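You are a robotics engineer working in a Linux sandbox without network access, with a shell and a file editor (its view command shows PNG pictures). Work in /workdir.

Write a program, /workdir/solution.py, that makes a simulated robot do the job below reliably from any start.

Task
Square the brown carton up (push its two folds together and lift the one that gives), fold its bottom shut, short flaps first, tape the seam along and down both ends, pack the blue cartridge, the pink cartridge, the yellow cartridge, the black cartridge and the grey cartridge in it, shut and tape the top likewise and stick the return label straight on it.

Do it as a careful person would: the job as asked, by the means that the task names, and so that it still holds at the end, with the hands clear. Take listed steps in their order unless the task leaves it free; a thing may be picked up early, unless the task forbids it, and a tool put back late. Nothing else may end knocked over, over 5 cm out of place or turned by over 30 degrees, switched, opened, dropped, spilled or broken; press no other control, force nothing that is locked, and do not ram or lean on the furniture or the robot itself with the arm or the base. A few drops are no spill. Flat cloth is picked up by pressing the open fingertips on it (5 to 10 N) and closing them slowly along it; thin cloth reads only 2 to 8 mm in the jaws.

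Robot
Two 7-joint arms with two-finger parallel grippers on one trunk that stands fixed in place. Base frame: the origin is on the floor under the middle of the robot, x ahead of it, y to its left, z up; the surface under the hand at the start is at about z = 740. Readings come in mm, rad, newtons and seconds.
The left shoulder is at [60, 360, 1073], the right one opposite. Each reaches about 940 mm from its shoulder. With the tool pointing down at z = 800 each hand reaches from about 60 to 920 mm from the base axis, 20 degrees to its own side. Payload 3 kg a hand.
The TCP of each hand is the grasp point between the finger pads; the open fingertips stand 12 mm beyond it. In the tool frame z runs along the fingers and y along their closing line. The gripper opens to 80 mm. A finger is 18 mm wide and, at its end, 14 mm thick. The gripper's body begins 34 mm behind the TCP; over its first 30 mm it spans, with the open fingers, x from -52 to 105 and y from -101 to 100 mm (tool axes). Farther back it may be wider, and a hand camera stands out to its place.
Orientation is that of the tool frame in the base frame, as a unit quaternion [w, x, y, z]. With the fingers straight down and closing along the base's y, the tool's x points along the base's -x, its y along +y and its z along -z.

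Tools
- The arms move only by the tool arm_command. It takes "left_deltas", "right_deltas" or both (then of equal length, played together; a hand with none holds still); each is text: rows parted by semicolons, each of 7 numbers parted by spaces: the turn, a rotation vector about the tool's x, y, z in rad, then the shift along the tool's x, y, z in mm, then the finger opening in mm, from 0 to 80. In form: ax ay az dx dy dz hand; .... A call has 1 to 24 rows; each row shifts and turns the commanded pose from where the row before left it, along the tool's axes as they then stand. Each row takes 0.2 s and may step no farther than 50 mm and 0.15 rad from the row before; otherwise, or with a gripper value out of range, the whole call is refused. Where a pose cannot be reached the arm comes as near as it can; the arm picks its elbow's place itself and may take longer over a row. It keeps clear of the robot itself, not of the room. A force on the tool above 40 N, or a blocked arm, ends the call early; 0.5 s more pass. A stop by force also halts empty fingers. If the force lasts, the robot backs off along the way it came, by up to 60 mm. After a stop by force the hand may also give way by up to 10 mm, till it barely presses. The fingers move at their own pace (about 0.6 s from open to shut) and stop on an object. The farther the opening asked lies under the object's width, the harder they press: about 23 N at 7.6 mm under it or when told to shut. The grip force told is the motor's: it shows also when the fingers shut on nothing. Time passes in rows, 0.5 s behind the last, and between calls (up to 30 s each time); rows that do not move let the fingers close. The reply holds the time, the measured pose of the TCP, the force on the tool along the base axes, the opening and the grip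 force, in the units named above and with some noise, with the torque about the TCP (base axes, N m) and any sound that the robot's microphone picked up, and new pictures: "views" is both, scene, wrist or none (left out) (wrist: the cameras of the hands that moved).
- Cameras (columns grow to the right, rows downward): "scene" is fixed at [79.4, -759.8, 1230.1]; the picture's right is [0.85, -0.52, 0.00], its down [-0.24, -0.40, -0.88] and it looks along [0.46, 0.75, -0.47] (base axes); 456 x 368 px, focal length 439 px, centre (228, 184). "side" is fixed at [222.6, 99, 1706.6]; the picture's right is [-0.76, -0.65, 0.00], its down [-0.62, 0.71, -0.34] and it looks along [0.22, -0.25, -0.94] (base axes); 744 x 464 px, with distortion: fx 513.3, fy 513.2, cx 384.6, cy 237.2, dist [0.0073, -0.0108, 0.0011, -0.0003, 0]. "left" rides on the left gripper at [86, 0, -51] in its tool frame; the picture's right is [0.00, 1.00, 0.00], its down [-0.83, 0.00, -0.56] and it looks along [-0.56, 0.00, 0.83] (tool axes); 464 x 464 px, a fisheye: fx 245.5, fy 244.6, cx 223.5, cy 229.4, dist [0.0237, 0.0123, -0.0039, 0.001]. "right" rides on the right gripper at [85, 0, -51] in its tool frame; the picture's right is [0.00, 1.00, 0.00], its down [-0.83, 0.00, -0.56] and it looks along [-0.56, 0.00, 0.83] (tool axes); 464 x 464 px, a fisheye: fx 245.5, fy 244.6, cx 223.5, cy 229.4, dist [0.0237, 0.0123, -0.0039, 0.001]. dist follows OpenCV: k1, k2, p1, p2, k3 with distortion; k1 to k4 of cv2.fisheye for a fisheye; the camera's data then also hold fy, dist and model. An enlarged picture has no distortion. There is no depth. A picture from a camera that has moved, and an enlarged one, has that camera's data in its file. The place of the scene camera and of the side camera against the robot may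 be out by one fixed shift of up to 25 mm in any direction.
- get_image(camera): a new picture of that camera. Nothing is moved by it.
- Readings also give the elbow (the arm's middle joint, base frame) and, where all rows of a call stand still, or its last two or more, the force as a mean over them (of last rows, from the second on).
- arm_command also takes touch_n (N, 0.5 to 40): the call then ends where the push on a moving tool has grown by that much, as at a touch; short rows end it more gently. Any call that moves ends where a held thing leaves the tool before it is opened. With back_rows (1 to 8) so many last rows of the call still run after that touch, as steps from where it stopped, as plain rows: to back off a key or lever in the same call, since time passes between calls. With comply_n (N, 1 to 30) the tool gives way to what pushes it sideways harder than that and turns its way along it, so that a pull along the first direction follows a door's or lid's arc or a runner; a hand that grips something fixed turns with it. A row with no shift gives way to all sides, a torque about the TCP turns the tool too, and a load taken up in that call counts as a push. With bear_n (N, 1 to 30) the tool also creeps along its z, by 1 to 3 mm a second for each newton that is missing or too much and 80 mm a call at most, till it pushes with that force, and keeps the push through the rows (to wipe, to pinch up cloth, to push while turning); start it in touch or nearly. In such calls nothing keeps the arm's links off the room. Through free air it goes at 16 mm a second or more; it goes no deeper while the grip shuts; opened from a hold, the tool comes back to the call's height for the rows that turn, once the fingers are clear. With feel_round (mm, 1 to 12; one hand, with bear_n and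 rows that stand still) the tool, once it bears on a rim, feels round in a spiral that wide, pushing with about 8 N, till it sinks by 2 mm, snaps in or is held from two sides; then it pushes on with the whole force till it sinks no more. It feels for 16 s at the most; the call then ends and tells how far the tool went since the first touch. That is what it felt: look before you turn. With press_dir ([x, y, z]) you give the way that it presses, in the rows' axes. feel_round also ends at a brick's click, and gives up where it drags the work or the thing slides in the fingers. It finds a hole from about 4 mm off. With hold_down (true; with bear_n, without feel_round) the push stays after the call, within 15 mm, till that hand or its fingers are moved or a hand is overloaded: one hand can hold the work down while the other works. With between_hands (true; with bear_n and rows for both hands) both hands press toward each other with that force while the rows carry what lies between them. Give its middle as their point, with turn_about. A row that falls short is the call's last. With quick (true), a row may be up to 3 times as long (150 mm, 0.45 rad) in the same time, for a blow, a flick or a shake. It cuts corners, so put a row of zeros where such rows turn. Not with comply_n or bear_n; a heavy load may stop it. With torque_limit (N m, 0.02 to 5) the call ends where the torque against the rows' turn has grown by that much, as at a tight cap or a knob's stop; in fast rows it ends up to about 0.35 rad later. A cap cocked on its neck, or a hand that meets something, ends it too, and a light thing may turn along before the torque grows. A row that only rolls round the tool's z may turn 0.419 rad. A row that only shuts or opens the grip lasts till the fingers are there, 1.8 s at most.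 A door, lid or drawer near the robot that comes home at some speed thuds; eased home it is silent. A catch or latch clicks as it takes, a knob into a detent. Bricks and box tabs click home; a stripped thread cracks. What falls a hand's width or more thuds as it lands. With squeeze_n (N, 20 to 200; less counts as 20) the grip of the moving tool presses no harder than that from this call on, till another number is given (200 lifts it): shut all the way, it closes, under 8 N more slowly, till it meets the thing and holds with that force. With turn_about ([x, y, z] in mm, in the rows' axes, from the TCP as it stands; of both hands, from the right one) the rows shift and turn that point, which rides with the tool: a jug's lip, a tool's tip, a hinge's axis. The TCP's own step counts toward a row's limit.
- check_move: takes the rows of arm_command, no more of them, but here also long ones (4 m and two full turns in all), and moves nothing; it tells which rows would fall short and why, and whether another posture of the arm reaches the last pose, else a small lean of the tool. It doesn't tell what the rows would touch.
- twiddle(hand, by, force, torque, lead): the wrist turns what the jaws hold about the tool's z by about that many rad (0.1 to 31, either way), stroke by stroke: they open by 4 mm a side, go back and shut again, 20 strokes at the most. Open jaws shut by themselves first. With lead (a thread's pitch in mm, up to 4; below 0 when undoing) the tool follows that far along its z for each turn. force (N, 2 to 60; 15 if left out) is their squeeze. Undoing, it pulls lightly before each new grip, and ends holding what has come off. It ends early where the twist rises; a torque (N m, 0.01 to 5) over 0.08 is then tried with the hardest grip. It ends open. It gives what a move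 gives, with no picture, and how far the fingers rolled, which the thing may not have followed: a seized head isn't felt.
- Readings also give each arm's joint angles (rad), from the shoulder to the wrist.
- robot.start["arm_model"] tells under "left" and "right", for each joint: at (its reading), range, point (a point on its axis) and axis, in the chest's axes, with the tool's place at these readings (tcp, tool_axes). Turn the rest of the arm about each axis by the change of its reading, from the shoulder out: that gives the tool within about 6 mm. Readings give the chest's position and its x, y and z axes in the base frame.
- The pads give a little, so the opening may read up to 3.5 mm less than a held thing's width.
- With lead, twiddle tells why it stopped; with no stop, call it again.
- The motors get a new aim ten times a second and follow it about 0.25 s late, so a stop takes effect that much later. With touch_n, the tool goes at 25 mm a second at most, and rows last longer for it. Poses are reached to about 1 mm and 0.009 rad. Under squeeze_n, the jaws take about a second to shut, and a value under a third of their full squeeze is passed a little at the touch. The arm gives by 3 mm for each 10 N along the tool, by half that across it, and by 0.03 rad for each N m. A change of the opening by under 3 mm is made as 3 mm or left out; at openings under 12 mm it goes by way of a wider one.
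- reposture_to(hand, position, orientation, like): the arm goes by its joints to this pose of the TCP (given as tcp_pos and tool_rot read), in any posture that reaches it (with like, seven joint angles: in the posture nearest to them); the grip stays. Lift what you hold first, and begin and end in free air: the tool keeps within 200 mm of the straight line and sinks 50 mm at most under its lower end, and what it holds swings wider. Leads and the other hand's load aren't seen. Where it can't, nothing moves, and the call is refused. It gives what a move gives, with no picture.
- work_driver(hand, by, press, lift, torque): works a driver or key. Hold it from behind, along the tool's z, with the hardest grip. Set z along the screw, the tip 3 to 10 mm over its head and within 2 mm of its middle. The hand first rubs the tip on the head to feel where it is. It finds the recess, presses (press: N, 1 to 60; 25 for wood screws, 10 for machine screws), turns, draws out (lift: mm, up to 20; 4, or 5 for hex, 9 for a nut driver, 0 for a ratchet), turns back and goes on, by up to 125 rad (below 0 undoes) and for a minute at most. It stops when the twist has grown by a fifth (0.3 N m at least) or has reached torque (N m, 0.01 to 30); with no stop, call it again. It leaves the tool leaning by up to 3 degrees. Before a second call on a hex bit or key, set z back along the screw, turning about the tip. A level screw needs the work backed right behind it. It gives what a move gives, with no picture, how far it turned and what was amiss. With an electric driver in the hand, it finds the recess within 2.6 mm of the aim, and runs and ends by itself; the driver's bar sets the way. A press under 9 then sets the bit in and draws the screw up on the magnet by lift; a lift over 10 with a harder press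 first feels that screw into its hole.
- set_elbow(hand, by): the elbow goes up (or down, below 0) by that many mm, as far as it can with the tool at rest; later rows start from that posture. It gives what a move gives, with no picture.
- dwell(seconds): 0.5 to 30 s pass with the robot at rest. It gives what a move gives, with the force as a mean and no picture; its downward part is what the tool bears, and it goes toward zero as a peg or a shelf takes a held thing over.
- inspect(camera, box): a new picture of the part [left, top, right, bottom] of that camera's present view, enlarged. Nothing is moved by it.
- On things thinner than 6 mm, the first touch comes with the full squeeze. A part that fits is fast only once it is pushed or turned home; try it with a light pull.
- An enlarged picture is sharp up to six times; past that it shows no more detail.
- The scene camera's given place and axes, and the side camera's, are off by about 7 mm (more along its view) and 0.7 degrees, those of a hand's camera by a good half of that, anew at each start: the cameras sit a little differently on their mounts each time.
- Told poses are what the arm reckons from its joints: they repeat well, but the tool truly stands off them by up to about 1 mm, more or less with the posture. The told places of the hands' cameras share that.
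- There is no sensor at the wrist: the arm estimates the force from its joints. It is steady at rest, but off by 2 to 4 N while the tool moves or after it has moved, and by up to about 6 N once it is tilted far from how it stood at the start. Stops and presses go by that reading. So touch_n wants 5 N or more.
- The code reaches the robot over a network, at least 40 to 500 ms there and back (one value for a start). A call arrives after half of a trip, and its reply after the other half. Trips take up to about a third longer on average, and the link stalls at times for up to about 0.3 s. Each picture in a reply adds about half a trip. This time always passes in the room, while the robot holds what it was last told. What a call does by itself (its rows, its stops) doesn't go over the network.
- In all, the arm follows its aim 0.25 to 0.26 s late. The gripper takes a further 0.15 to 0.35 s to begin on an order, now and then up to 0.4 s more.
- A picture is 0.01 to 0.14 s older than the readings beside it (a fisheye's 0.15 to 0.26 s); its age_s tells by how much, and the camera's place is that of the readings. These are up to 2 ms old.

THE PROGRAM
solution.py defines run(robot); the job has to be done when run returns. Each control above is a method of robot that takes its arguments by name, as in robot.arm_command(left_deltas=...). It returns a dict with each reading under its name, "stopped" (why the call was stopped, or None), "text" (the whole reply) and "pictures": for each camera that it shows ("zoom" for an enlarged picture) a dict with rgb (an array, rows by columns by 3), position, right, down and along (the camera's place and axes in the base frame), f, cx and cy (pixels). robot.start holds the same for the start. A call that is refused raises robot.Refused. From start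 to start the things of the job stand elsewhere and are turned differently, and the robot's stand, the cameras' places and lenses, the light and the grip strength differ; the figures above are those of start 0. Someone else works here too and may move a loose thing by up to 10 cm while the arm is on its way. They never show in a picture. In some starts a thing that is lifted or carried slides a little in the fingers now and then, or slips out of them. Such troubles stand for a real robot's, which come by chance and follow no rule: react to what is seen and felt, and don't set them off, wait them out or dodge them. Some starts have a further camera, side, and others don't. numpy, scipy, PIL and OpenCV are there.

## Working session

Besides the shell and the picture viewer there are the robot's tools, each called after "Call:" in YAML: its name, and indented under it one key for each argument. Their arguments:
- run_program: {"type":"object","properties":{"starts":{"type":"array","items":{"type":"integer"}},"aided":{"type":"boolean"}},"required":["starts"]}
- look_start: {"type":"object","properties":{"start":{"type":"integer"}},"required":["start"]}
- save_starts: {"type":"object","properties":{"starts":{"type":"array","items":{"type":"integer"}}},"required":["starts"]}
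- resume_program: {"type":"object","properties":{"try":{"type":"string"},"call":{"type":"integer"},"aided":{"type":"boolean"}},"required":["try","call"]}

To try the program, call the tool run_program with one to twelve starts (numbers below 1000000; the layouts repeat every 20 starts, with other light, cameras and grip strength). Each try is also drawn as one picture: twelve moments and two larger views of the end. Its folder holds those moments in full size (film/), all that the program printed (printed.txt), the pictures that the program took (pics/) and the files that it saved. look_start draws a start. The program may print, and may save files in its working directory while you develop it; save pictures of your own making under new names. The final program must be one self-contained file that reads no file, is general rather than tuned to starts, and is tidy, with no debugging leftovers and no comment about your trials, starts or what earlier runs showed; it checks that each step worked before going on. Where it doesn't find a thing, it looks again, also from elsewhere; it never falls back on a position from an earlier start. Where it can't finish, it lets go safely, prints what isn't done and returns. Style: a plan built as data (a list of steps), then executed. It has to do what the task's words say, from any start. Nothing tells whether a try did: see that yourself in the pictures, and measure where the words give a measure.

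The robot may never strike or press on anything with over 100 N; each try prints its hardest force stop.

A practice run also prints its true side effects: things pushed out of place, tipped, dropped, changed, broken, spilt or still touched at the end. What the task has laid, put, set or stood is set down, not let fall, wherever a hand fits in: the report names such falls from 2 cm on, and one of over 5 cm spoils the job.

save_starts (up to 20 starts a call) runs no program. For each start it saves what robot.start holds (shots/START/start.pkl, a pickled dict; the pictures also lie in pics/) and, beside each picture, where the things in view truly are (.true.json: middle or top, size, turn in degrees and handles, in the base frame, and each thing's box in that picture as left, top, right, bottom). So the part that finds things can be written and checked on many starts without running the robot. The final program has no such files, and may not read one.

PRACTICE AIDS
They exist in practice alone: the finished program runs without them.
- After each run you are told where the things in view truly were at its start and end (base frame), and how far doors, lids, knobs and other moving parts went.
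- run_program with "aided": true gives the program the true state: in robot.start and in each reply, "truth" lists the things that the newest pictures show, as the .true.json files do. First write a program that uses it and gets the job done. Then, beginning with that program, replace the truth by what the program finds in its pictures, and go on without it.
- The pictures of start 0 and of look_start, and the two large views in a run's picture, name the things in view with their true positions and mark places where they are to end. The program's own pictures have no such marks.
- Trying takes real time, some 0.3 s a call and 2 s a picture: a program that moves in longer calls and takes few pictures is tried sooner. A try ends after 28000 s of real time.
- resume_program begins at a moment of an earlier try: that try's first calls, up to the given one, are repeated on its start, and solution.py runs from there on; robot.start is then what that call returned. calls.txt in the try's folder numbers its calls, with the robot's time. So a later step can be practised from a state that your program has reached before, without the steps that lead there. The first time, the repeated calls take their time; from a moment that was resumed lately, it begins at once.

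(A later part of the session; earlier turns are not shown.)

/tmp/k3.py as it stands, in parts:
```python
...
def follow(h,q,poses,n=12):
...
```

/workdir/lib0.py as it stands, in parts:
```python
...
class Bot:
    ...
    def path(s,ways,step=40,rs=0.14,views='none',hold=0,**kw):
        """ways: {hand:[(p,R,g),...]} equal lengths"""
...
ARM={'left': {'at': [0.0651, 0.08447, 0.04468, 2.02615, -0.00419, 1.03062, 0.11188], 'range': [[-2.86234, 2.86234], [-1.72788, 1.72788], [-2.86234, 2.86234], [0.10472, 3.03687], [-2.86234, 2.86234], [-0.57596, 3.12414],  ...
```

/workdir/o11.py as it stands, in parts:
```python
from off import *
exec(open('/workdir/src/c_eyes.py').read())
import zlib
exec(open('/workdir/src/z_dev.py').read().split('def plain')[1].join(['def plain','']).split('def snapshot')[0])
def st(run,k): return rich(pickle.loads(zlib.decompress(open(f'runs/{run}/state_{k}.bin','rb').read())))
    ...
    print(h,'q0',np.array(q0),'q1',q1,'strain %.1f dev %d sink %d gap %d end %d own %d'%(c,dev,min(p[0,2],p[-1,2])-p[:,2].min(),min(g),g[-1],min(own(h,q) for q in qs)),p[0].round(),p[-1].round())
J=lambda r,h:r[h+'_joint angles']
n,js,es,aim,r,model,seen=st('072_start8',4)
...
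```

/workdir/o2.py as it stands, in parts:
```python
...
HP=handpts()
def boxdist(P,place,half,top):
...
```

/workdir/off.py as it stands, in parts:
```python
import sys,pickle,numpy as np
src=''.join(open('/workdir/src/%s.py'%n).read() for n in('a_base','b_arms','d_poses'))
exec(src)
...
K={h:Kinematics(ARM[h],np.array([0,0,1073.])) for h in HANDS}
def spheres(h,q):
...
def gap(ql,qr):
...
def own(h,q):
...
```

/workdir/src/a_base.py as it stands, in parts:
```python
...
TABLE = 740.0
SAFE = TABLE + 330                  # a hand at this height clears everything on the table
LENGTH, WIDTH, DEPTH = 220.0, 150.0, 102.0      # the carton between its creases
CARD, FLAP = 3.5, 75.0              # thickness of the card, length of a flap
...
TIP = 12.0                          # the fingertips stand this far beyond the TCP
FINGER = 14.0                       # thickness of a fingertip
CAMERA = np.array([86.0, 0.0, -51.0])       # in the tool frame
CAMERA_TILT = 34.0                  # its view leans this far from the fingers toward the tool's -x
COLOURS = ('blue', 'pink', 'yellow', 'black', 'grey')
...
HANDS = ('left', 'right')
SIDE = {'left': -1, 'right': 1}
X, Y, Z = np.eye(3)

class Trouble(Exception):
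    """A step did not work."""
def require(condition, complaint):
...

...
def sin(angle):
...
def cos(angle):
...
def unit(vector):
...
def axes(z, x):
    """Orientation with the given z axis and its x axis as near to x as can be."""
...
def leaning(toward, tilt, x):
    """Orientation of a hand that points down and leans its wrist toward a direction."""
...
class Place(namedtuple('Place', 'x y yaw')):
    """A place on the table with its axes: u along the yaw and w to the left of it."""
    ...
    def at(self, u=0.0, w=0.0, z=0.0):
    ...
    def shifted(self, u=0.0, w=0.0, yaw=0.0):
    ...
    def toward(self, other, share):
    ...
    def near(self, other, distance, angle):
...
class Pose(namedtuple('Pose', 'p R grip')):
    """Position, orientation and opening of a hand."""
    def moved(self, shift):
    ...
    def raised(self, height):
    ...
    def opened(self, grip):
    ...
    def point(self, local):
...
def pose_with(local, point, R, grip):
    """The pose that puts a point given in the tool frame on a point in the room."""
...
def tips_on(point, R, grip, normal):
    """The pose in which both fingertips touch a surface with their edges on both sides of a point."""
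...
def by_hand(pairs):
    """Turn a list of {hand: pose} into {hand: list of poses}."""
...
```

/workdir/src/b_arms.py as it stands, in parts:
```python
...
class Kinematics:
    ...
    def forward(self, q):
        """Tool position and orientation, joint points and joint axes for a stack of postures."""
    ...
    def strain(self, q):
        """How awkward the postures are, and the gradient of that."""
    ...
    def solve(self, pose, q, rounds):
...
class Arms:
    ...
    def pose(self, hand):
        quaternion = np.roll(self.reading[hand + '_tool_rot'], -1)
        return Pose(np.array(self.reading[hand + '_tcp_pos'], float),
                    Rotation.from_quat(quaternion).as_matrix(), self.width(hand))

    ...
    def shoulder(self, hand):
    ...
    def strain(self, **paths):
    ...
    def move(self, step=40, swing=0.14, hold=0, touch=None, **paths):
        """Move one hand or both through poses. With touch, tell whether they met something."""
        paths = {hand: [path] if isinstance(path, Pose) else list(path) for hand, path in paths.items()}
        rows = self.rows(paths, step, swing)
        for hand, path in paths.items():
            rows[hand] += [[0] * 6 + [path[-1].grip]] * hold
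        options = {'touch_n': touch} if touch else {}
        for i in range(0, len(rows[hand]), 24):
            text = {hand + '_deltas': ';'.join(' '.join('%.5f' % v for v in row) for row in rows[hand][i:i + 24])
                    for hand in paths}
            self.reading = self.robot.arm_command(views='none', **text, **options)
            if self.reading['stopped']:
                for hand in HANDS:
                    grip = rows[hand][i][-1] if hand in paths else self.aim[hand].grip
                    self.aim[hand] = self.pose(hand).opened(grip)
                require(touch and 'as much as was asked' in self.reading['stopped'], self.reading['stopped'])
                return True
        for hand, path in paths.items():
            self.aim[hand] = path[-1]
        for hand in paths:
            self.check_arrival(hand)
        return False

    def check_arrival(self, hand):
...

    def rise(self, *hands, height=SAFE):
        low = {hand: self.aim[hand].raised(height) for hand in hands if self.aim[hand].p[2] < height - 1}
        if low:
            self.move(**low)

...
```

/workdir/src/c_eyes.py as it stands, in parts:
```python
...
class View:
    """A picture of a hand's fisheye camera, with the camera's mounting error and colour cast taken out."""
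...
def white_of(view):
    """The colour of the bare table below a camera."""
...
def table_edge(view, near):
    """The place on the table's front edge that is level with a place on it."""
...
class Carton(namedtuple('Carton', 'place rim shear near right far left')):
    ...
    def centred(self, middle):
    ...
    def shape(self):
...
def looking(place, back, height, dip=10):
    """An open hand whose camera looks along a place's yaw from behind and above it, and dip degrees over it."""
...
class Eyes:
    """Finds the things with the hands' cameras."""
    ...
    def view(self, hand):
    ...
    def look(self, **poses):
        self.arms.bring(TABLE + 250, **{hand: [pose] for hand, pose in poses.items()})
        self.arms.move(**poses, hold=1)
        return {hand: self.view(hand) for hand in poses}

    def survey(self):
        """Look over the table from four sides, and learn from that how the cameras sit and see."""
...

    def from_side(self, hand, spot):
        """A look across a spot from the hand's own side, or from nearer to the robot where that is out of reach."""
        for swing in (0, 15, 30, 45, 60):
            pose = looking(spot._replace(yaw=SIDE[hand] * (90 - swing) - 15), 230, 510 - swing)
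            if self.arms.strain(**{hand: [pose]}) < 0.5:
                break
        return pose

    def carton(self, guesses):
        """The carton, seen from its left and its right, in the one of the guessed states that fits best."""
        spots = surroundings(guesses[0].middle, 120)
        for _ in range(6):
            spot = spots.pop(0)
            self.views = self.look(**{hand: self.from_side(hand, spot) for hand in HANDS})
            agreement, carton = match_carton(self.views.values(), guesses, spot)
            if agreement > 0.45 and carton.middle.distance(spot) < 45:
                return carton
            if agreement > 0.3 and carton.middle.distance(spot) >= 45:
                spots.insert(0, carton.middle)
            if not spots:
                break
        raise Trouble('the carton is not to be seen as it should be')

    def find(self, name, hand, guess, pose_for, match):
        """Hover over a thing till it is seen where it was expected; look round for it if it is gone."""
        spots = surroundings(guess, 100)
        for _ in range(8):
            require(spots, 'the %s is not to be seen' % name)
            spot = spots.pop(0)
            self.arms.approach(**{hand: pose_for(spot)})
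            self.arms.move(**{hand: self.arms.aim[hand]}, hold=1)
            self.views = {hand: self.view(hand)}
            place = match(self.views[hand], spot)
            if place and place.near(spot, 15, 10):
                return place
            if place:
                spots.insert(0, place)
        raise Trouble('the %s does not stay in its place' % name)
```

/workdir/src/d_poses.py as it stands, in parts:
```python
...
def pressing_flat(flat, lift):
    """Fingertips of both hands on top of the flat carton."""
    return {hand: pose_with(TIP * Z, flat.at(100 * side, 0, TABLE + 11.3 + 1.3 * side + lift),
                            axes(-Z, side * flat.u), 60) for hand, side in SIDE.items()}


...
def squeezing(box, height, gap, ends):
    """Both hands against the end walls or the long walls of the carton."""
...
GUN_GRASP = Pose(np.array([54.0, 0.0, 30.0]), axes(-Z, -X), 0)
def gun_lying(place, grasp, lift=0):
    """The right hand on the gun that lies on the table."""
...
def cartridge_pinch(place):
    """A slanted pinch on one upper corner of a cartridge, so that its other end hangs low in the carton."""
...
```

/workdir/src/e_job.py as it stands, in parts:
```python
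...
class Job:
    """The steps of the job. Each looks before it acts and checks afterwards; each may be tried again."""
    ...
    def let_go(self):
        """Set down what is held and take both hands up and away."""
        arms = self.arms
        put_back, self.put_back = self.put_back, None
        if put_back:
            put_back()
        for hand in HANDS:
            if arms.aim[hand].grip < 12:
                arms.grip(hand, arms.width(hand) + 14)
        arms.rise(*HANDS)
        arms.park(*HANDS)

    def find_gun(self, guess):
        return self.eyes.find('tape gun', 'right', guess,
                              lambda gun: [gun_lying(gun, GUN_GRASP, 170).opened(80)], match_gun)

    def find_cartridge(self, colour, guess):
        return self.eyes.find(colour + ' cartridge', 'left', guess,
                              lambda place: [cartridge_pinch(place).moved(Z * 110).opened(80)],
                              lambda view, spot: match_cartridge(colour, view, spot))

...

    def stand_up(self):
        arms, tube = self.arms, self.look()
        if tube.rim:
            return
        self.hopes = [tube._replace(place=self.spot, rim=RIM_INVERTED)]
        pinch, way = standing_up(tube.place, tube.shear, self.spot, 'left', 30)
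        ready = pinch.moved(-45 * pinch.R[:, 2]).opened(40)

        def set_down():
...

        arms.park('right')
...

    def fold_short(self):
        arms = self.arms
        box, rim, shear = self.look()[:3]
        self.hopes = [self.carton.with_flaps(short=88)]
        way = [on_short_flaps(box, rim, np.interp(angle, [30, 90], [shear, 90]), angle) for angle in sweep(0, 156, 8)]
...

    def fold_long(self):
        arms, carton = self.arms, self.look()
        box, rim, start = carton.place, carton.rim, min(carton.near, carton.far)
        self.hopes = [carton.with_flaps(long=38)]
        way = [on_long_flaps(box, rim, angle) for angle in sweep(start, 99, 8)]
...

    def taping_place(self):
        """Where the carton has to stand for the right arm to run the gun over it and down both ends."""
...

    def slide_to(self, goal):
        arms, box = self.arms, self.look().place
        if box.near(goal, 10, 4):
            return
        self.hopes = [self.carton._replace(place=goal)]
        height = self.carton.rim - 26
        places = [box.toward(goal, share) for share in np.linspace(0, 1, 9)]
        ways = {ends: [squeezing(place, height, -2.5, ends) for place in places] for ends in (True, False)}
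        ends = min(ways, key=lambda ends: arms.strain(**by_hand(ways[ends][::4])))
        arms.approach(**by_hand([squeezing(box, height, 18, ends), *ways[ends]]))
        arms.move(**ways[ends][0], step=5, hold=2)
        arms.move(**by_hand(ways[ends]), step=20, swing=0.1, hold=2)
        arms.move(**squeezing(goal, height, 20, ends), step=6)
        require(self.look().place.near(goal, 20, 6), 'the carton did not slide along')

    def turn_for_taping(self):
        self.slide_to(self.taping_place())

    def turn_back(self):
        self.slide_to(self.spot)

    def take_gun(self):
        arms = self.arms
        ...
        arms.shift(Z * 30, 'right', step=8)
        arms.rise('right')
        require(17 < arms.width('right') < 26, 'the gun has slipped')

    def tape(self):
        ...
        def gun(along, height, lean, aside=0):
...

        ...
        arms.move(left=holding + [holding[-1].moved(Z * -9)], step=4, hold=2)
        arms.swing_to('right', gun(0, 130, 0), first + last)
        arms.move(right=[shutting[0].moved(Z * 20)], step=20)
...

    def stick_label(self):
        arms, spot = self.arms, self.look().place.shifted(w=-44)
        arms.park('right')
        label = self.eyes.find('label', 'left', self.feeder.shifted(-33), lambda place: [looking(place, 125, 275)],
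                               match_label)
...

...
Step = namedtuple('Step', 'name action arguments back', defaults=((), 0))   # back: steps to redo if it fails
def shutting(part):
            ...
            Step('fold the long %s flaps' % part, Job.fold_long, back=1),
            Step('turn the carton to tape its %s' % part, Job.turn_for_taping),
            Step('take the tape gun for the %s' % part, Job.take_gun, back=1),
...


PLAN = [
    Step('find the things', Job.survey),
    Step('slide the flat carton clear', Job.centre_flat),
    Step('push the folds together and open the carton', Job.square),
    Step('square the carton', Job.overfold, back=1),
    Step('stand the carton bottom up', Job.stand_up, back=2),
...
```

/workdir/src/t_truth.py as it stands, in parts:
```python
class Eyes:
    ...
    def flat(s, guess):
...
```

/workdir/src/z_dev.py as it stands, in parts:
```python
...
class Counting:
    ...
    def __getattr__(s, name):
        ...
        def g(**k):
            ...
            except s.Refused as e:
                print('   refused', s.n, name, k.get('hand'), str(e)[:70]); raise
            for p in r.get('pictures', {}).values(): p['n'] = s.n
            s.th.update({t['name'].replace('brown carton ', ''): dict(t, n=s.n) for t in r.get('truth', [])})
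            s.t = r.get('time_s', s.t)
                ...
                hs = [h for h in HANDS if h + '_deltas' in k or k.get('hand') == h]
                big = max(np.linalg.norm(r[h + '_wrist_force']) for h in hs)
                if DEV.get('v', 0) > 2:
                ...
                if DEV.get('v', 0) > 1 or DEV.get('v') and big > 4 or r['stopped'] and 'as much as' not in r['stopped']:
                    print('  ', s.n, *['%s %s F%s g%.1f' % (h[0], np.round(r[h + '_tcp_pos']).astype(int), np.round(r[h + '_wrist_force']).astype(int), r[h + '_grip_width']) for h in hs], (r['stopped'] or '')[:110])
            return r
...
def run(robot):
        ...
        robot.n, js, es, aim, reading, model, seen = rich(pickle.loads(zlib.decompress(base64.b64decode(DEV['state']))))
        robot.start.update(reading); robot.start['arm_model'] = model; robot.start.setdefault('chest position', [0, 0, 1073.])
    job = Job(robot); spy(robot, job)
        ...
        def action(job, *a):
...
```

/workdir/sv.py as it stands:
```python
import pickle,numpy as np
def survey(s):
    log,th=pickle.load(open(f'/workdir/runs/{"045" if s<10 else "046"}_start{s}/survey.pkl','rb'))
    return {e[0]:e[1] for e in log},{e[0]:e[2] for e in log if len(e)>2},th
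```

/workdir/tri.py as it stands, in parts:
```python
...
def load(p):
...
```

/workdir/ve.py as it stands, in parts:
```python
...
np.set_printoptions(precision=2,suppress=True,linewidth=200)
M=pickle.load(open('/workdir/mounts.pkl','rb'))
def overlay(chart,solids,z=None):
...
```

```bash
cd /workdir && grep -v '^ *$' $(ls -d runs/* | tail -1)/printed.txt | paste - - | cut -c1-200
```

```text
#3 overfold @56 t0	      T [435.0, -209.0, 742.0] 0 [('le', 16.9)]
   58 l [ 437  -31 1070] F[0 1 0] g80.0 	      T [435.0, -209.0, 742.0] 0 [('ba', 163.1)]
   60 r [ 433 -419 1070] F[0 1 0] g80.0 	      T [435.0, -209.0, 742.0] 0 [('ba', 163.1)]
   62 l [437 -31 933] F[0 0 1] g49.9 r [ 433 -419  964] F[0 1 0] g45.0 	      T [435.0, -209.0, 742.0] 0 [('ba', 163.1)]
   64 l [437 -31 795] F[0 0 0] g49.9 r [ 432 -419  858] F[2 0 0] g45.0 	      T [435.0, -207.0, 742.0] 0 [('ri', 14.4)]
   66 l [437 -31 754] F[-2  1  0] g49.9 r [ 433 -419  808] F[0 0 0] g45.0 	      T [435.0, -207.0, 742.0] 0 [('ri', 14.4)]
   68 l [437 -41 754] F[-1  1  1] g49.9 r [ 433 -406  813] F[1 0 0] g16.1 	      T [435.0, -207.0, 742.0] 0 [('ba', 165.6)]
   70 l [437 -54 754] F[0 1 0] g49.9 r [ 433 -406  834] F[0 0 0] g16.1 	      T [435.0, -207.0, 742.0] 0 [('le', 14.4)]
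   72 l [436 -80 754] F[-1  1 -1] g49.9 r [ 433 -414  857] F[ 0  1 -2] g16.1 	      T [437.0, -225.0, 742.0] 0 [('le', 16.0)]
   74 l [ 436 -104  754] F[-1  1  0] g49.9 r [ 432 -422  874] F[0 1 0] g16.1 	      T [439.0, -253.0, 743.0] 1 [('le', 19.9)]
   76 l [ 436 -131  756] F[-2  3  0] g49.9 r [ 433 -428  887] F[ 1  0 -1] g16.1 	      T [441.0, -283.0, 745.0] 2 [('le', 22.6)]
   78 l [ 436 -158  757] F[-2  3 -1] g49.9 r [ 433 -430  897] F[2 0 0] g16.1 	      T [438.0, -308.0, 745.0] 1 [('le', 25.7)]
   80 l [ 435 -182  757] F[-1  2  0] g49.9 r [ 433 -431  901] F[ 2  0 -2] g16.1 	      T [438.0, -308.0, 745.0] 1 [('ba', 154.3)]
   82 r [ 432 -430  894] F[ 0  1 -2] g16.1 	      T [438.0, -309.0, 742.0] 0 [('ba', 155.0)]
   84 l [ 435 -170  757] F[0 0 1] g49.9 	      T [438.0, -309.0, 742.0] 0 [('ba', 155.0)]
   86 l [436 -61 956] F[0 0 0] g49.9 	      T [438.0, -309.0, 742.0] 0 [('ba', 155.0)]
   88 r [ 433 -404  894] F[ 0  0 -1] g16.1 	      T [438.0, -309.0, 742.0] 0 [('ba', 155.0)]
   90 r [ 434 -377  888] F[ 0  0 -2] g16.1 	      T [438.0, -309.0, 742.0] 0 [('ba', 155.0)]
   92 r [ 433 -349  878] F[ 0  0 -1] g16.1 	      T [438.0, -309.0, 742.0] 0 [('le', 25.0)]
   94 r [ 434 -326  863] F[ 2  0 -2] g16.1 	      T [438.0, -309.0, 742.0] 0 [('le', 25.0)]
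   96 r [ 434 -319  858] F[ 0  0 -1] g16.1 	      T [438.0, -309.0, 742.0] 0 [('ba', 155.0)]
   99 r [ 434 -349  875] F[ 1  0 -1] g16.1 	      T [438.0, -309.0, 742.0] 0 [('ba', 155.0)]
   101 r [ 434 -377  888] F[ 2  1 -3] g16.1 	      T [438.0, -309.0, 742.0] 0 [('ba', 155.0)]
   103 r [ 433 -404  895] F[1 2 0] g16.1 	      T [438.0, -309.0, 742.0] 0 [('ba', 155.0)]
   105 r [ 432 -434  898] F[1 0 0] g16.1 	      T [438.0, -309.0, 742.0] 0 [('ba', 155.0)]
   107 r [ 432 -443  900] F[ 1  1 -1] g16.1 	      T [438.0, -309.0, 742.0] 0 [('ba', 155.0)]
   109 r [ 432 -451  915] F[ 1  2 -1] g16.1 	      T [438.0, -309.0, 742.0] 0 [('ba', 155.0)]
   111 l [437 -60 990] F[-1  1  0] g49.9 r [ 433 -451  988] F[ 2  0 -2] g16.1 	      T [438.0, -309.0, 742.0] 0 [('ba', 155.0)]
   113 l [ 471 -187 1200] F[0 0 0] g49.9 	      T [438.0, -309.0, 742.0] 0 [('ba', 155.0)]
   115 r [ 396 -465 1199] F[-1  0 -1] g16.1 	      T [438.0, -309.0, 742.0] 0 [('ba', 155.0)]
   117 l [ 471 -188 1200] F[0 1 0] g80.0 r [ 396 -465 1199] F[ 0  0 -1] g80.0 	    119 carton 0.72 (439 -308 -88) s24 
      T None None [('ba', 155.0)]	   121 l [ 441 -233 1185] F[1 2 0] g80.0 
      T None None [('ba', 155.0)]	   123 r [ 404 -516 1199] F[ 0  0 -1] g80.0 
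      T None None [('ba', 155.0)]	   125 l [ 441 -234 1185] F[-1  2  0] g80.0 r [ 404 -516 1199] F[ 0  1 -1] g80.0 
    127 carton 0.72 (439 -308 -88) s24 	FAILED 127 [('overfold', 1121), ('require', 44)]
the walls sprang back	END t178 [(3, 'the walls sprang back')]
```

```bash
cd /workdir
python3 - <<'EOF'
s=open('src/z_dev.py').read()
s=s.replace("print('   refused', s.n, name, k.get('hand'), str(e)[:70]); raise","s.n -= 1; print('   refused', s.n, name, k.get('hand'), np.round(k.get('position', 0)), str(e)[:40]); raise")
open('src/z_dev.py','w').write(s)
s=open('src/b_arms.py').read()
a=s.index("    def rise(")
s=s[:a]+'''    def within_reach(self, hand, pose):
        """The pose, drawn toward the shoulder as far as it has to be for the arm to reach it with ease."""
        for _ in range(40):
            arm = pose.point(-WRIST[0] * Z) - self.shoulder(hand)
            along = arm @ pose.R[:, 2]
            if np.hypot(along, np.sqrt(arm @ arm - along ** 2) - WRIST[1]) < REACH:
                break
            pose = pose.moved(-5 * unit(arm * [1, 1, 0]))
        return pose

    def climb(self, hand, pose, height):
        """The way up from a pose to a height."""
        return [self.within_reach(hand, pose.raised(z)) for z in np.linspace(pose.p[2], height, 5)[1:]]

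    def rise(self, *hands, height=SAFE):
        low = {hand: self.climb(hand, self.aim[hand], height) for hand in hands if self.aim[hand].p[2] < height - 1}
        if low:
            self.move(**low, step=48)

    def swing_to(self, hand, pose, then):
        """Go through free air to a pose, in a posture that suits the poses that follow. Tell whether there is a way."""
        posture, _ = self.kinematics[hand].posture([pose, *then[::max(1, len(then) // 8)], then[-1]])
        quaternion = np.roll(Rotation.from_matrix(pose.R).as_quat(), 1)
        grip = self.aim[hand].grip
        try:
            self.reading = self.robot.reposture_to(hand=hand, position=pose.p.tolist(),
                                                   orientation=quaternion.tolist(), like=posture.tolist())
        except self.robot.Refused:
            return False
        if self.reading['stopped']:
            self.aim[hand] = self.pose(hand).opened(grip)
            raise Trouble(self.reading['stopped'])
        self.aim[hand] = pose.opened(grip)
        self.check_arrival(hand)
        return True

    def bring(self, height=SAFE, **paths):
        """Bring the hands through free air to the beginnings of their paths, but no lower than height."""
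        self.rise(*paths, height=height)
        goals = {hand: self.within_reach(hand, path[0].raised(height)) for hand, path in paths.items()}
        waiting = list(paths)
        for aside in (0, 0, 80, 80, 160, 160):
            waiting = [hand for hand in waiting
                       if not self.swing_to(hand, goals[hand].moved(-SIDE[hand] * aside * Y), paths[hand])]
        require(not waiting, 'there is no way for the %s hand' % ' and the '.join(waiting))
        if any(np.linalg.norm(self.aim[hand].p - goal.p) > 1 for hand, goal in goals.items()):
            self.move(**goals)

    def approach(self, height=SAFE, **paths):
        """Bring the hands over the beginnings of their paths and down onto them."""
        self.bring(height, **paths)
        self.move(**{hand: self.climb(hand, path[0], height)[-2::-1] + path[:1] for hand, path in paths.items()},
                  step=30, hold=1)

    def park(self, *hands):
        homes = {hand: Pose(np.array([400, -620 * SIDE[hand], SAFE + 20]), axes(-Z, -X), self.aim[hand].grip)
                 for hand in hands}
        self.bring(**{hand: [home] for hand, home in homes.items() if np.linalg.norm(self.aim[hand].p - home.p) > 1})
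'''
open('src/b_arms.py','w').write(s)
s=open('src/a_base.py').read()
s=s.replace("CAMERA = ","WRIST = 210.0, 88.0                 # the wrist's middle lies this far behind the TCP and off the tool's axis\nREACH = 700.0                       # from the shoulder to the wrist's middle\nCAMERA = ",1)
open('src/a_base.py','w').write(s)
s=open('src/c_eyes.py').read()
a=s.index("    def from_side("); b=s.index("    def carton(self")
s=s[:a]+'''    def from_side(self, hand, spot):
        """A look across a spot from the hand's own side, as steep as the arm can reach."""
        for more in range(0, 300, 30):
            pose = looking(spot._replace(yaw=90 * SIDE[hand] - 15), 230 + more, 510 - more / 3)
            if self.arms.within_reach(hand, pose) is pose:
                break
        return pose

'''+s[b:]
s=s.replace('''        self.arms.bring(TABLE + 250, **{hand: [pose] for hand, pose in poses.items()})
        self.arms.move(**poses, hold=1)
''','''        self.arms.bring(**{hand: [pose] for hand, pose in poses.items()})
        self.arms.move(**{hand: self.arms.within_reach(hand, pose) for hand, pose in poses.items()})
''')
s=s.replace('''            self.arms.approach(**{hand: pose_for(spot)})
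            self.arms.move(**{hand: self.arms.aim[hand]}, hold=1)
            self.views = {hand: self.view(hand)}
''','''            self.views = self.look(**{hand: pose_for(spot)})
''')
open('src/c_eyes.py','w').write(s)
s=open('src/e_job.py').read()
s=s.replace("lambda gun: [gun_lying(gun, GUN_GRASP, 170).opened(80)]","lambda gun: gun_lying(gun, GUN_GRASP, 170).opened(80)")
s=s.replace("lambda place: [cartridge_pinch(place).moved(Z * 110).opened(80)]","lambda place: cartridge_pinch(place).moved(Z * 110).opened(80)")
s=s.replace("lambda place: [looking(place, 125, 275)]","lambda place: looking(place, 125, 275)")
s=s.replace("arms.swing_to('right', gun(0, 130, 0), first + last)","arms.bring(right=[gun(0, 130, 0), *first, *last])")
s=s.replace("""        arms.rise('right')
        arms.swing_to('right', home.raised(SAFE), [home])
""","""        arms.bring(right=[home])
""")
open('src/e_job.py','w').write(s)
s=open('src/d_poses.py').read()
s=s.replace('''    return {hand: pose_with(TIP * Z, flat.at(100 * side, 0, TABLE + 11.3 + 1.3 * side + lift),
                            axes(-Z, side * flat.u), 60) for hand, side in SIDE.items()}
''','''    return {hand: tips_on(flat.at(110 * side, 0, TABLE + 11.3 + 1.3 * side + lift),
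                          leaning(side * flat.u, 20, side * flat.u), 60, Z) for hand, side in SIDE.items()}
''')
open('src/d_poses.py','w').write(s)
EOF
cat o2.py | head -30; python3 - <<'EOF'
import sys; sys.path.insert(0,'/workdir')
from sv import survey
for s in range(20):
    th=survey(s)[2]; print(s,[(k,th[k].get('centre'),th[k].get('size'),th[k].get('yaw')) for k in th if 'leaflet' in k or 'shirt' in k], 'green tape gun' in th)
EOF
```

```text
from off import *
from sv import survey
def handpts():
    P=[]
    for x in(-20,20):
        for y in np.linspace(-101,101,11):
            for z in(-34,-60,-100): P.append((x,y,z))
    for y in(-16,16):
        for z in(-44,-55,-66,-78): P+= [(-52,y,z),(-40,y,z)]
    for y in(-13,13): P+=[(105,y,-66),(90,y,-47),(71,y,-60)]
    for a in range(0,360,30):
        for z in(-100,-130,-170,-200): P.append((45*cos(a),45*sin(a),z))
    return np.array(P,float)
HP=handpts()
def boxdist(P,place,half,top):
    d=P-place.at(); q=np.c_[abs(d@place.u)-half[0],abs(d@place.w)-half[1],P[:,2]-top]
    return (np.linalg.norm(np.maximum(q,0),axis=1)+np.minimum(q.max(1),0)).min()
def pinch(place,toward,pitch=25):
    along = place.u * np.sign(place.u @ toward)
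    return Pose(place.at(z=786) - 34 * along, leaning(-along, pitch, along), 42)
if __name__=='__main__':
  for s in range(20):
    th=survey(s)[2]; f=th.get('label feeder'); l=th['return label']; g=th.get('green tape gun')
    F=Place(*f['centre'][:2],f['yaw']); L=Place(*l['centre'][:2],l['yaw'])
    cs=[th[c+' cartridge'] for c in('blue','pink','yellow','black','grey')]
    out=[]
    for c in cs:
        p=pinch(Place(*c['centre'][:2],c['yaw']),-Y); P=HP@p.R.T+p.p
        out.append(int(min(boxdist(P,F,(60,59),815),boxdist(P,L,(32,50),816))))
    print(s,out,[c['centre'][:2] for c in cs][::4],[c['yaw'] for c in cs],f['centre'][:2],f['yaw'],np.round([(L.at()-F.at())@F.u,(L.at()-F.at())@F.w]))
0 [('carton leaflet', [828.0, -72.0, 873.0], [420.0, 193.0, 265.0], -74.0)] True
1 [('carton leaflet', [809.0, -245.0, 873.0], [420.0, 193.0, 265.0], -81.0)] True
2 [('carton leaflet', [843.0, -199.0, 873.0], [420.0, 193.0, 265.0], -105.0)] True
3 [] False
4 [] True
5 [('carton leaflet', [878.0, -279.0, 873.0], [420.0, 193.0, 265.0], -82.0)] True
6 [] True
7 [] True
8 [('carton leaflet', [759.0, -382.0, 873.0], [420.0, 193.0, 265.0], -99.0)] True
9 [('carton leaflet', [878.0, -210.0, 873.0], [420.0, 193.0, 265.0], -77.0)] True
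10 [('carton leaflet', [794.0, -246.0, 873.0], [420.0, 193.0, 265.0], -89.0)] True
11 [('carton leaflet', [861.0, -165.0, 873.0], [420.0, 193.0, 265.0], -105.0)] True
12 [('carton leaflet', [783.0, -204.0, 873.0], [420.0, 193.0, 265.0], -91.0)] True
13 [('carton leaflet', [811.0, -105.0, 873.0], [420.0, 193.0, 265.0], -105.0)] True
14 [('carton leaflet', [906.0, -271.0, 873.0], [420.0, 193.0, 265.0], -80.0)] True
15 [('carton leaflet', [809.0, -299.0, 873.0], [420.0, 193.0, 265.0], -105.0)] True
16 [] False
17 [('carton leaflet', [916.0, -266.0, 873.0], [420.0, 193.0, 265.0], -102.0)] True
18 [('carton leaflet', [842.0, -234.0, 873.0], [420.0, 193.0, 265.0], -103.0)] True
19 [('carton leaflet', [801.0, -193.0, 873.0], [420.0, 193.0, 265.0], -95.0)] True
```

```bash
cd /workdir && cat > mock.py <<'EOF'
"""kinematic dry run: python3 mock.py 0 3 5"""
import sys,os,time
os.environ['OMP_NUM_THREADS']='1'
import off,pickle,numpy as np
from off import spheres,gap,own,K,ARM
from o2 import HP,boxdist
from sv import survey
exec(''.join(open('/workdir/src/%s.py'%n).read()+'\n' for n in('a_base','b_arms','c_eyes','d_poses','e_job','f_run')))
np.set_printoptions(precision=2,suppress=True,linewidth=200)
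def layout(s):
    f='/workdir/v/layout%d.pkl'%s
    if not os.path.exists(f):
        P,poses,th=survey(s); M=pickle.load(open('/workdir/mounts.pkl','rb')); W=white_of(View(P['v2']['right'])); V=[View(P[v]['right'],80,M[s]['right'],W) for v in('v0','v1','v2','v3')]
        c=th['brown carton']; F=Place(*c['centre'][:2],c['yaw']).shifted(75)
        g=rough_place(V,green,gun_shape,Place(550,-600,0),784,350,range(-180,180,8))
        pickle.dump((th,tuple(g),tuple(table_edge(V[2],F))),open(f,'wb'))
    return pickle.load(open(f,'rb'))
GUNPTS=np.array([(-61,0,30,14),(0,0,30,14),(60,0,30,14),(120,24,29,52),(223,-32,29,20),(180,-10,29,20)],float)
class Mock:
    class Refused(Exception): pass
    def __init__(s,n):
        s.th,g,e=layout(n); s.gun,s.edge=Place(*g),Place(*e); s.q={h:np.array(ARM[h]['at'],float) for h in HANDS}; s.g={h:80 for h in HANDS}; s.notes={}; s.step=''; s.t=0; s.job=None
        s.cmd={h:s.fk(h) for h in HANDS}; s.start=dict(s.read(),arm_model=ARM); s.start['chest position']=[0,0,1073.]
        l=s.th.get('carton leaflet'); s.leaf=Place(*l['centre'][:2],l['yaw']+90) if l else Place(s.edge.x+510,-250,0)
        s.P=lambda n,dy=0:Place(*s.th[n]['centre'][:2],s.th[n]['yaw']+dy); s.left=list(COLOURS)
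    def fk(s,h): p,R,_,_=K[h].forward(s.q[h][None]); return Pose(p[0],R[0],0)
    def read(s):
        r={'stopped':None}
        for h in HANDS:
            p=s.fk(h); w=s.g[h] or {'stand_up':3,'pack':23,'stick_label':0.3}.get(s.step.split(':')[-1],22)
            r.update({h+'_tcp_pos':p.p,h+'_tool_rot':np.roll(Rotation.from_matrix(p.R).as_quat(),1),h+'_grip_width':w,h+'_wrist_force':np.zeros(3),h+'_joint angles':s.q[h]})
        return r
    def note(s,k,v,limit):
        if v<limit: d=s.notes.setdefault(s.step,{}); d[k]=min(d.get(k,1e9),round(v))
    def check(s,hands):
        s.note('gap',gap(s.q['left'],s.q['right']),30)
        for h in hands:
            p=s.fk(h); P=HP@p.R.T+p.p; S=spheres(h,s.q[h]); s.note('own'+h[0],own(h,s.q[h]),20)
            F=np.array([p.point(np.array([x,y*(s.g[h]/2+14),12.])) for x in(-9,9) for y in(-1,1)])
            B=np.r_[np.c_[P,np.zeros(len(P))],S[9:-6]]
            s.note('table'+h[0],(B[:,2]-B[:,3]).min()-740,8)
            if h=='right' and s.job.put_back==s.job.lay_gun_down:
                G=(GUNPTS[:,:3]-GUN_GRASP.p)@GUN_GRASP.R@p.R.T+p.p; B=np.r_[B,np.c_[G,GUNPTS[:,3]]]
                s.note('butt',np.hypot(*(G[0]-K[h].points[0])[:2])-130,10)
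                L=spheres('left',s.q['left']); s.note('gun-left',(np.linalg.norm(G[:,None]-L[None,:,:3],axis=2)-L[None,:,3]-GUNPTS[:,3,None]).min(),15)
            elif 'gun' not in s.step:
                A=np.r_[B,np.c_[F,np.zeros(4)]]; d=A[:,:3]-s.gun.at(120,24); s.note('gun'+h[0],min((np.hypot(np.maximum(np.hypot(d[:,0],d[:,1])-52,0),np.maximum(d[:,2]-794,0))-A[:,3]).min(),boxdist(A[:,:3],s.gun,(62,10),784)),8)
            d=B[:,:3]-s.leaf.at(z=873); n=-s.leaf.u*0.81+Z*0.59; up=s.leaf.u*0.59+Z*0.81
            s.note('leaf'+h[0],(np.linalg.norm([np.maximum(d@n,0),np.maximum(abs(d@s.leaf.w)-210,0),np.maximum(d@up-165,0)],axis=0)-B[:,3]).min(),25)
            A=np.r_[P,F] if 'label' not in s.step else P
            s.note('feeder'+h[0],boxdist(A,s.P('label feeder'),(60,59),815),6)
            A=np.r_[P,F] if 'pack' not in s.step else P
            s.note('cartr'+h[0],min([boxdist(A,s.P(c+' cartridge'),(44,12),784) for c in s.left]+[99]),6)
    def arm_command(s,views=None,touch_n=None,**k):
        rows={h:[[float(v) for v in r.split()] for r in k[h+'_deltas'].split(';')] for h in HANDS if h+'_deltas' in k}
        for i in range(len(list(rows.values())[0])):
            s.t+=0.2
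            for h in rows:
                r=rows[h][i]; c=s.cmd[h]; assert np.linalg.norm(r[:3])<0.15 and np.linalg.norm(r[3:6])<50
                s.cmd[h]=c=Pose(c.p+c.R@r[3:6],c.R@Rotation.from_rotvec(r[:3]).as_matrix(),0); s.g[h]=r[6]
                s.q[h]=K[h].solve(c,s.q[h][None],5)[0][0]; f=s.fk(h)
                if np.linalg.norm(f.p-c.p)>1: s.q[h]=K[h].solve(c,s.q[h][None],12)[0][0]; f=s.fk(h)
                s.note('short'+h[0],-np.linalg.norm(f.p-c.p),-2); s.note('limit'+h[0],100*min((s.q[h]-K[h].low).min(),(K[h].high-s.q[h]).min()),8)
            if i%2==0: s.check(rows)
            if touch_n and i==3: return dict(s.read(),stopped='as much as was asked')
        s.t+=0.7; return s.read()
    def reposture_to(s,hand,position,orientation,like):
        pose=Pose(np.array(position),Rotation.from_quat(np.roll(orientation,-1)).as_matrix(),0); q,c=K[hand].solve(pose,np.array([like]),4); qs=np.linspace(s.q[hand],q[0],12)
        p=K[hand].forward(qs)[0]; d=p[-1]-p[0]; t=np.clip((p-p[0])@d/(d@d+1e-9),0,1); dev=np.linalg.norm(p-p[0]-t[:,None]*d,axis=1).max(); sink=min(p[0,2],p[-1,2])-p[:,2].min()
        g=[gap(x,s.q['right']) if hand=='left' else gap(s.q['left'],x) for x in qs]
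        why='reach' if np.linalg.norm(p[-1]-pose.p)>2 else 'dev' if dev>200 else 'sink' if sink>50 else 'gap' if min(g[1:])<min(55,g[0]) else None
        if why: d=s.notes.setdefault(s.step,{}); k='no%s_%s'%(hand[0],why); d[k]=d.get(k,0)+1; raise s.Refused(why)
        for x in qs: s.q[hand]=x; s.check([hand])
        s.cmd[hand]=pose; s.t+=2.7; return s.read()
    def dwell(s,seconds): s.t+=seconds; return s.read()
def dry(n,first=0,last=99):
    r=Mock(n); G=globals(); job=r.job=Job(r)
    Eyes.view=lambda s,h:None
    def mc(views,guesses,spot):
        c=guesses[0]; P=np.concatenate(c.shape()); d=P-r.gun.at(120,24)
        r.note('box-gun',min((np.hypot(np.maximum(np.hypot(d[:,0],d[:,1])-52,0),np.maximum(d[:,2]-794,0))).min(),boxdist(P,r.gun,(62,10),784)),10)
        r.note('box-tray',boxdist(P,Place(*np.mean([r.P(k+' cartridge') for k in COLOURS],0)),(57,150),784),5); r.note('box-edge',P[P[:,2]<748,0].min()-r.edge.x,0)
        return 0.8,c
    G.update(match_carton=mc,match_gun=lambda v,s:r.gun,contents=lambda *a:20.*(5-len(r.left)),tape_gaps=lambda *a:{},
      match_cartridge=lambda c,v,s:(c in r.left and r.left.remove(c),r.P(c+' cartridge').shifted(-2))[1],match_label=lambda v,s,z=815:r.P('return label',90) if z==815 else s,
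      find_mounts=lambda *a:job.eyes.mounts,white_of=lambda v:1,table_edge=lambda *a:r.edge,cartridges=lambda *a:{c:r.P(c+' cartridge') for c in COLOURS},
      rough_place=lambda v,c,*a:r.P('brown carton').shifted(75) if c is brown else r.P('label feeder',90),View=lambda *a:None)
    Eyes.view=lambda s,h:type('V',(),{'picture':0})
    out=''
    for i,st in enumerate(PLAN[:last+1]):
        r.step='%d:%s'%(i,st.action.__name__)
        try: st.action(job,*st.arguments)
        except Trouble as e: out='FAIL %s %s'%(r.step,e); break
    print(n,'edge %d spot %d %d gap %d t%d'%(r.edge.x,*job.spot[:2],job.left_limit-job.right_limit,r.t),out,'\n    '+' | '.join(k+' '+' '.join('%s=%d'%x for x in v.items()) for k,v in r.notes.items()),flush=True)
if __name__=='__main__':
    a=[x for x in sys.argv[1:] if '=' not in x]; o=dict(x.split('=') for x in sys.argv[1:] if '=' in x)
    ns=[int(x) for x in a] or range(20)
    for n in ns: layout(n)
    import multiprocessing as mp
    with mp.Pool(2,maxtasksperchild=1) as p: p.starmap(dry,[(n,0,int(o.get('last',99))) for n in ns],1)
EOF
time python3 mock.py 0 3 5 8
```

```text
0 edge 246 spot 435 -213 gap 475 t256 FAIL 8:take_gun there is no way for the left hand 
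    0:survey nol_gap=1 | 3:overfold tablel=7 | 8:take_gun nol_dev=6
3 edge 445 spot 580 -242 gap 504 t379 FAIL 10:return_gun there is no way for the left hand 
    0:survey nol_gap=1 | 3:overfold tablel=7 | 9:tape nol_dev=2 gun-left=-12 | 10:return_gun gun-left=2 nol_dev=6
5 edge 297 spot 435 -351 gap 502 t206 FAIL 6:fold_long there is no way for the right hand 
    0:survey nol_gap=1 | 1:centre_flat nol_gap=1 | 3:overfold tablel=7 | 4:stand_up nol_gap=4 gap=-20 | 6:fold_long nor_gap=6
8 edge 250 spot 435 -290 gap 480 t258 FAIL 8:take_gun there is no way for the left hand 
    0:survey nol_gap=1 | 1:centre_flat nor_gap=2 box-edge=-17 limitr=8 | 2:square gunr=7 | 3:overfold tablel=7 | 4:stand_up nol_gap=2 gap=21 | 8:take_gun nol_dev=6
real	0m13.986s
user	0m21.148s
sys	0m0.283s
```

```bash
cd /workdir && python3 - <<'EOF'
s=open('src/b_arms.py').read()
a=s.index("    def swing_to("); b=s.index("    def bring(")
s=s[:a]+'''    def swing_to(self, hand, pose, posture):
        """Go by the joints to a pose, in a posture like the given one. Tell whether there is a way."""
        quaternion = np.roll(Rotation.from_matrix(pose.R).as_quat(), 1)
        grip = self.aim[hand].grip
        try:
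            self.reading = self.robot.reposture_to(hand=hand, position=pose.p.tolist(),
                                                   orientation=quaternion.tolist(), like=posture.tolist())
        except self.robot.Refused:
            return False
        if self.reading['stopped']:
            self.aim[hand] = self.pose(hand).opened(grip)
            raise Trouble(self.reading['stopped'])
        self.aim[hand] = pose.opened(grip)
        self.check_arrival(hand)
        return True

    def travel(self, hand, pose, then):
        """Swing to a pose in a posture that suits the poses that follow; break a wide swing halfway."""
        kinematics = self.kinematics[hand]
        posture, _ = kinematics.posture([pose, *then[::max(1, len(then) // 8)], then[-1]])
        halfway = (posture + self.reading[hand + '_joint angles']) / 2
        p, R = (part[0] for part in kinematics.forward(halfway[None])[:2])
        middle = (self.aim[hand].p + pose.p) / 2
        if np.linalg.norm(p - middle) > 160 or p[2] < min(self.aim[hand].p[2], pose.p[2]) - 35:
            self.swing_to(hand, self.within_reach(hand, Pose(p + (middle - p) / 3, R, 0).raised(middle[2])), halfway)
        return self.swing_to(hand, pose, posture)

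'''+s[b:]
s=s.replace("if not self.swing_to(hand, goals[hand]","if not self.travel(hand, goals[hand]")
s=s.replace("""        homes = {hand: Pose(np.array([400, -620 * SIDE[hand], SAFE + 20]), axes(-Z, -X), self.aim[hand].grip)
                 for hand in hands}
""","""        homes = {hand: Pose(PARKED[hand], axes(-Z, -X), self.aim[hand].grip) for hand in hands}
""")
open('src/b_arms.py','w').write(s)
s=open('src/a_base.py').read()
s=s.replace("X, Y, Z = np.eye(3)","PARKED = {'left': np.array([430, 300, SAFE + 20]), 'right': np.array([400, -650, SAFE + 20])}\nX, Y, Z = np.eye(3)")
open('src/a_base.py','w').write(s)
s=open('src/e_job.py').read()
s=s.replace('''    def stand_up(self):
        arms, tube = self.arms, self.look()
        if tube.rim:
            return
''','''    def stand_up(self):
        if self.look().rim:
            return
        self.slide_to(Place(self.spot.x + 20, self.left_limit - 150, -90))
        arms, tube = self.arms, self.carton
''')
s=s.replace('''    def fold_short(self):
        arms = self.arms
        box, rim, shear = self.look()[:3]
''','''    def fold_short(self):
        self.slide_to(self.spot)
        arms, (box, rim, shear) = self.arms, self.carton[:3]
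''')
s=s.replace('''    def fold_long(self):
        arms, carton = self.arms, self.look()
''','''    def fold_long(self):
        self.slide_to(self.taping_place())
        arms, carton = self.arms, self.carton
''')
a=s.index("    def slide_to("); b=s.index("    def take_gun(")
s=s[:a]+'''    def slide_to(self, goal):
        """Slide and turn the carton on the table between both hands, unless it is there already."""
        arms, carton = self.arms, self.look()
        if carton.middle.near(goal, 22, 7):
            return
        self.hopes = [carton.centred(goal)]
        height = carton.rim - 26 if carton.rim else TABLE + CARD + 0.8 * WIDTH * sin(carton.shear)
        offset = 0 if carton.rim else 0.3 * WIDTH * cos(carton.shear)
        places = [carton.middle.toward(goal, share).shifted(offset) for share in np.linspace(0, 1, 9)]
        walls = (True, False) if carton.rim and min(carton.near, carton.far) > -10 else (True,)
        ways = {ends: [squeezing(place, height, -2.5, ends) for place in places] for ends in walls}
        ends = min(ways, key=lambda ends: arms.strain(**by_hand(ways[ends][::4])))
        arms.approach(**by_hand([squeezing(places[0], height, 18, ends), *ways[ends]]))
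        arms.move(**ways[ends][0], step=5, hold=2)
        arms.move(**by_hand(ways[ends]), step=20, swing=0.1, hold=2)
        arms.move(**squeezing(places[-1], height, 20, ends), step=6)
        require(self.look().middle.near(goal, 22, 7), 'the carton did not slide along')

'''+s[b:]
s=s.replace('''        arms = self.arms
        arms.park('left')
        self.gun = self.find_gun(self.gun)
''','''        arms = self.arms
        self.slide_to(self.taping_place())
        arms.park('left')
        self.gun = self.find_gun(self.gun)
''')
s=s.replace('''        arms, carton = self.arms, self.look()
        require(min(carton.near, carton.far) > 70''','''        self.slide_to(self.spot)
        arms, carton = self.arms, self.carton
        require(min(carton.near, carton.far) > 70''')
a=s.index("            Step('turn the carton to tape"); b=s.index("PLAN = [")
s=s[:a]+'''            Step('take the tape gun for the %s' % part, Job.take_gun),
            Step('tape the %s' % part, Job.tape, back=1),
            Step('put the tape gun back after the %s' % part, Job.return_gun),
            Step('check the tape on the %s' % part, Job.check_tape, back=3)]


'''+s[b:]
open('src/e_job.py','w').write(s)
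s=open('mock.py').read()
s=s.replace("(120,24,29,52),(223,-32,29,20),(180,-10,29,20)]","(223,-32,29,22),(180,-10,29,22)]+[(120+27*cos(a),24+27*sin(a),29,25) for a in range(0,360,60)]")
open('mock.py','w').write(s)
EOF
time python3 mock.py
```

```text
0 edge 246 spot 435 -213 gap 475 t172 FAIL 4:stand_up there is no way for the left hand 
    0:survey nol_gap=1 | 3:overfold tablel=7 | 4:stand_up nol_reach=6
1 edge 249 spot 435 -311 gap 511 t754 FAIL 19:fold_long the right hand fell short of its pose 
    0:survey nol_gap=1 | 1:centre_flat nol_gap=1 | 2:square gunr=7 | 3:overfold tablel=7 | 8:tape gun-left=15 | 10:check_tape nol_gap=1 | 12:spread nor_gap=2 | 19:fold_long limitr=2 shortr=-7
3 edge 445 spot 580 -242 gap 504 t186 FAIL 4:stand_up the left hand fell short of its pose 
    0:survey nol_gap=1 | 3:overfold tablel=7 | 4:stand_up limitl=2 shortl=-120
2 edge 296 spot 435 -268 gap 460 t756 FAIL 19:fold_long the right hand fell short of its pose 
    0:survey nol_gap=1 | 1:centre_flat nor_gap=2 | 3:overfold tablel=7 | 8:tape gun-left=15 | 10:check_tape nol_gap=1 | 12:spread nor_gap=2 | 19:fold_long limitr=2 shortr=-8
4 edge 348 spot 483 -215 gap 514 t179 FAIL 4:stand_up there is no way for the left hand 
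    0:survey nol_gap=1 | 3:overfold tablel=7 | 4:stand_up nol_reach=7
5 edge 297 spot 435 -351 gap 502 t548 FAIL 13:pack the left hand fell short of its pose 
    0:survey nol_gap=1 | 1:centre_flat nol_gap=1 | 3:overfold tablel=7 | 8:tape gun-left=15 | 10:check_tape nol_gap=1 | 12:spread nor_gap=2 | 13:pack shortl=-25
6 edge 348 spot 483 -277 gap 454 t752 FAIL 19:fold_long the left hand fell short of its pose 
    0:survey nol_gap=1 | 2:square gunr=5 | 3:overfold tablel=7 | 8:tape gun-left=15 | 10:check_tape nol_gap=1 | 12:spread nor_gap=2 | 19:fold_long shortl=-31
7 edge 346 spot 481 -279 gap 442 t753 FAIL 19:fold_long the left hand fell short of its pose 
    0:survey nol_gap=1 | 1:centre_flat gunr=0 | 2:square gunr=0 | 3:overfold tablel=7 | 8:tape gun-left=15 | 10:check_tape nol_gap=1 | 12:spread nor_gap=2 | 17:pack leafl=24 | 19:fold_long shortl=-26
8 edge 250 spot 435 -290 gap 480 t756 FAIL 19:fold_long the right hand fell short of its pose 
    0:survey nol_gap=1 | 1:centre_flat nor_gap=2 box-edge=-17 limitr=8 | 2:square gunr=7 | 3:overfold tablel=7 | 8:tape gun-left=15 | 10:check_tape nol_gap=1 | 12:spread nor_gap=2 | 19:fold_long limitr=2 shortr=-7
9 edge 297 spot 435 -252 gap 474 t755 FAIL 19:fold_long the right hand fell short of its pose 
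    0:survey nol_gap=1 | 3:overfold tablel=7 | 8:tape gun-left=15 | 10:check_tape nol_gap=1 | 12:spread nor_gap=2 | 17:pack leafl=17 | 19:fold_long limitr=2 shortr=-8
10 edge 252 spot 435 -270 gap 472 t754 FAIL 19:fold_long the right hand fell short of its pose 
    0:survey nol_gap=1 | 3:overfold tablel=7 | 8:tape gun-left=15 | 10:check_tape nol_gap=1 | 12:spread nor_gap=2 | 19:fold_long limitr=2 shortr=-7
11 edge 299 spot 435 -307 gap 480 t756 FAIL 19:fold_long the right hand fell short of its pose 
    0:survey nol_gap=1 | 1:centre_flat nor_gap=2 box-tray=4 box-edge=-6 | 3:overfold tablel=7 | 8:tape gun-left=15 | 10:check_tape nol_gap=1 | 12:spread nor_gap=2 | 19:fold_long limitr=2 shortr=-7
13 edge 247 spot 435 -157 gap 500 t173 FAIL 4:stand_up there is no way for the left hand 
    0:survey nol_gap=1 | 2:square gunr=7 | 3:overfold tablel=7 | 4:stand_up nol_reach=6
12 edge 245 spot 435 -277 gap 497 t754 FAIL 19:fold_long the right hand fell short of its pose 
    0:survey nol_gap=1 | 1:centre_flat cartrl=3 | 2:square gunr=7 | 3:overfold tablel=7 | 8:tape gun-left=15 | 10:check_tape nol_gap=1 | 12:spread nor_gap=2 | 17:pack leafl=16 | 19:fold_long limitr=2 shortr=-7
14 edge 349 spot 484 -248 gap 475 t185 FAIL 4:stand_up the left hand fell short of its pose 
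    0:survey nol_gap=1 | 1:centre_flat cartrl=3 | 3:overfold tablel=7 | 4:stand_up limitl=2 shortl=-152
16 edge 442 spot 577 -260 gap 482 t186 FAIL 4:stand_up the left hand fell short of its pose 
    0:survey nol_gap=1 | 3:overfold tablel=7 | 4:stand_up limitl=2 shortl=-95
17 edge 349 spot 484 -252 gap 475 t186 FAIL 4:stand_up the left hand fell short of its pose 
    0:survey nol_gap=1 | 3:overfold tablel=7 | 4:stand_up limitl=2 shortl=-154
15 edge 245 spot 435 -299 gap 501 t756 FAIL 19:fold_long the right hand fell short of its pose 
    0:survey nol_gap=1 | 1:centre_flat nor_gap=2 | 2:square gunr=7 | 3:overfold tablel=7 | 8:tape gun-left=15 | 10:check_tape nol_gap=1 | 12:spread nor_gap=2 | 19:fold_long limitr=2 shortr=-7
19 edge 250 spot 435 -214 gap 473 t186 FAIL 4:stand_up the left hand fell short of its pose 
    0:survey nol_gap=1 | 3:overfold tablel=7 | 4:stand_up shortl=-200 limitl=2
18 edge 297 spot 435 -240 gap 439 t1070  
    0:survey nol_gap=1 | 1:centre_flat box-gun=7 | 2:square gunr=0 | 3:overfold tablel=7 | 8:tape gun-left=15 | 12:spread nor_gap=2 | 19:fold_long limitr=2 shortr=-86 | 21:tape gun-left=15 | 24:stick_label limitr=7
real	1m26.415s
user	2m30.359s
sys	0m0.974s
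```

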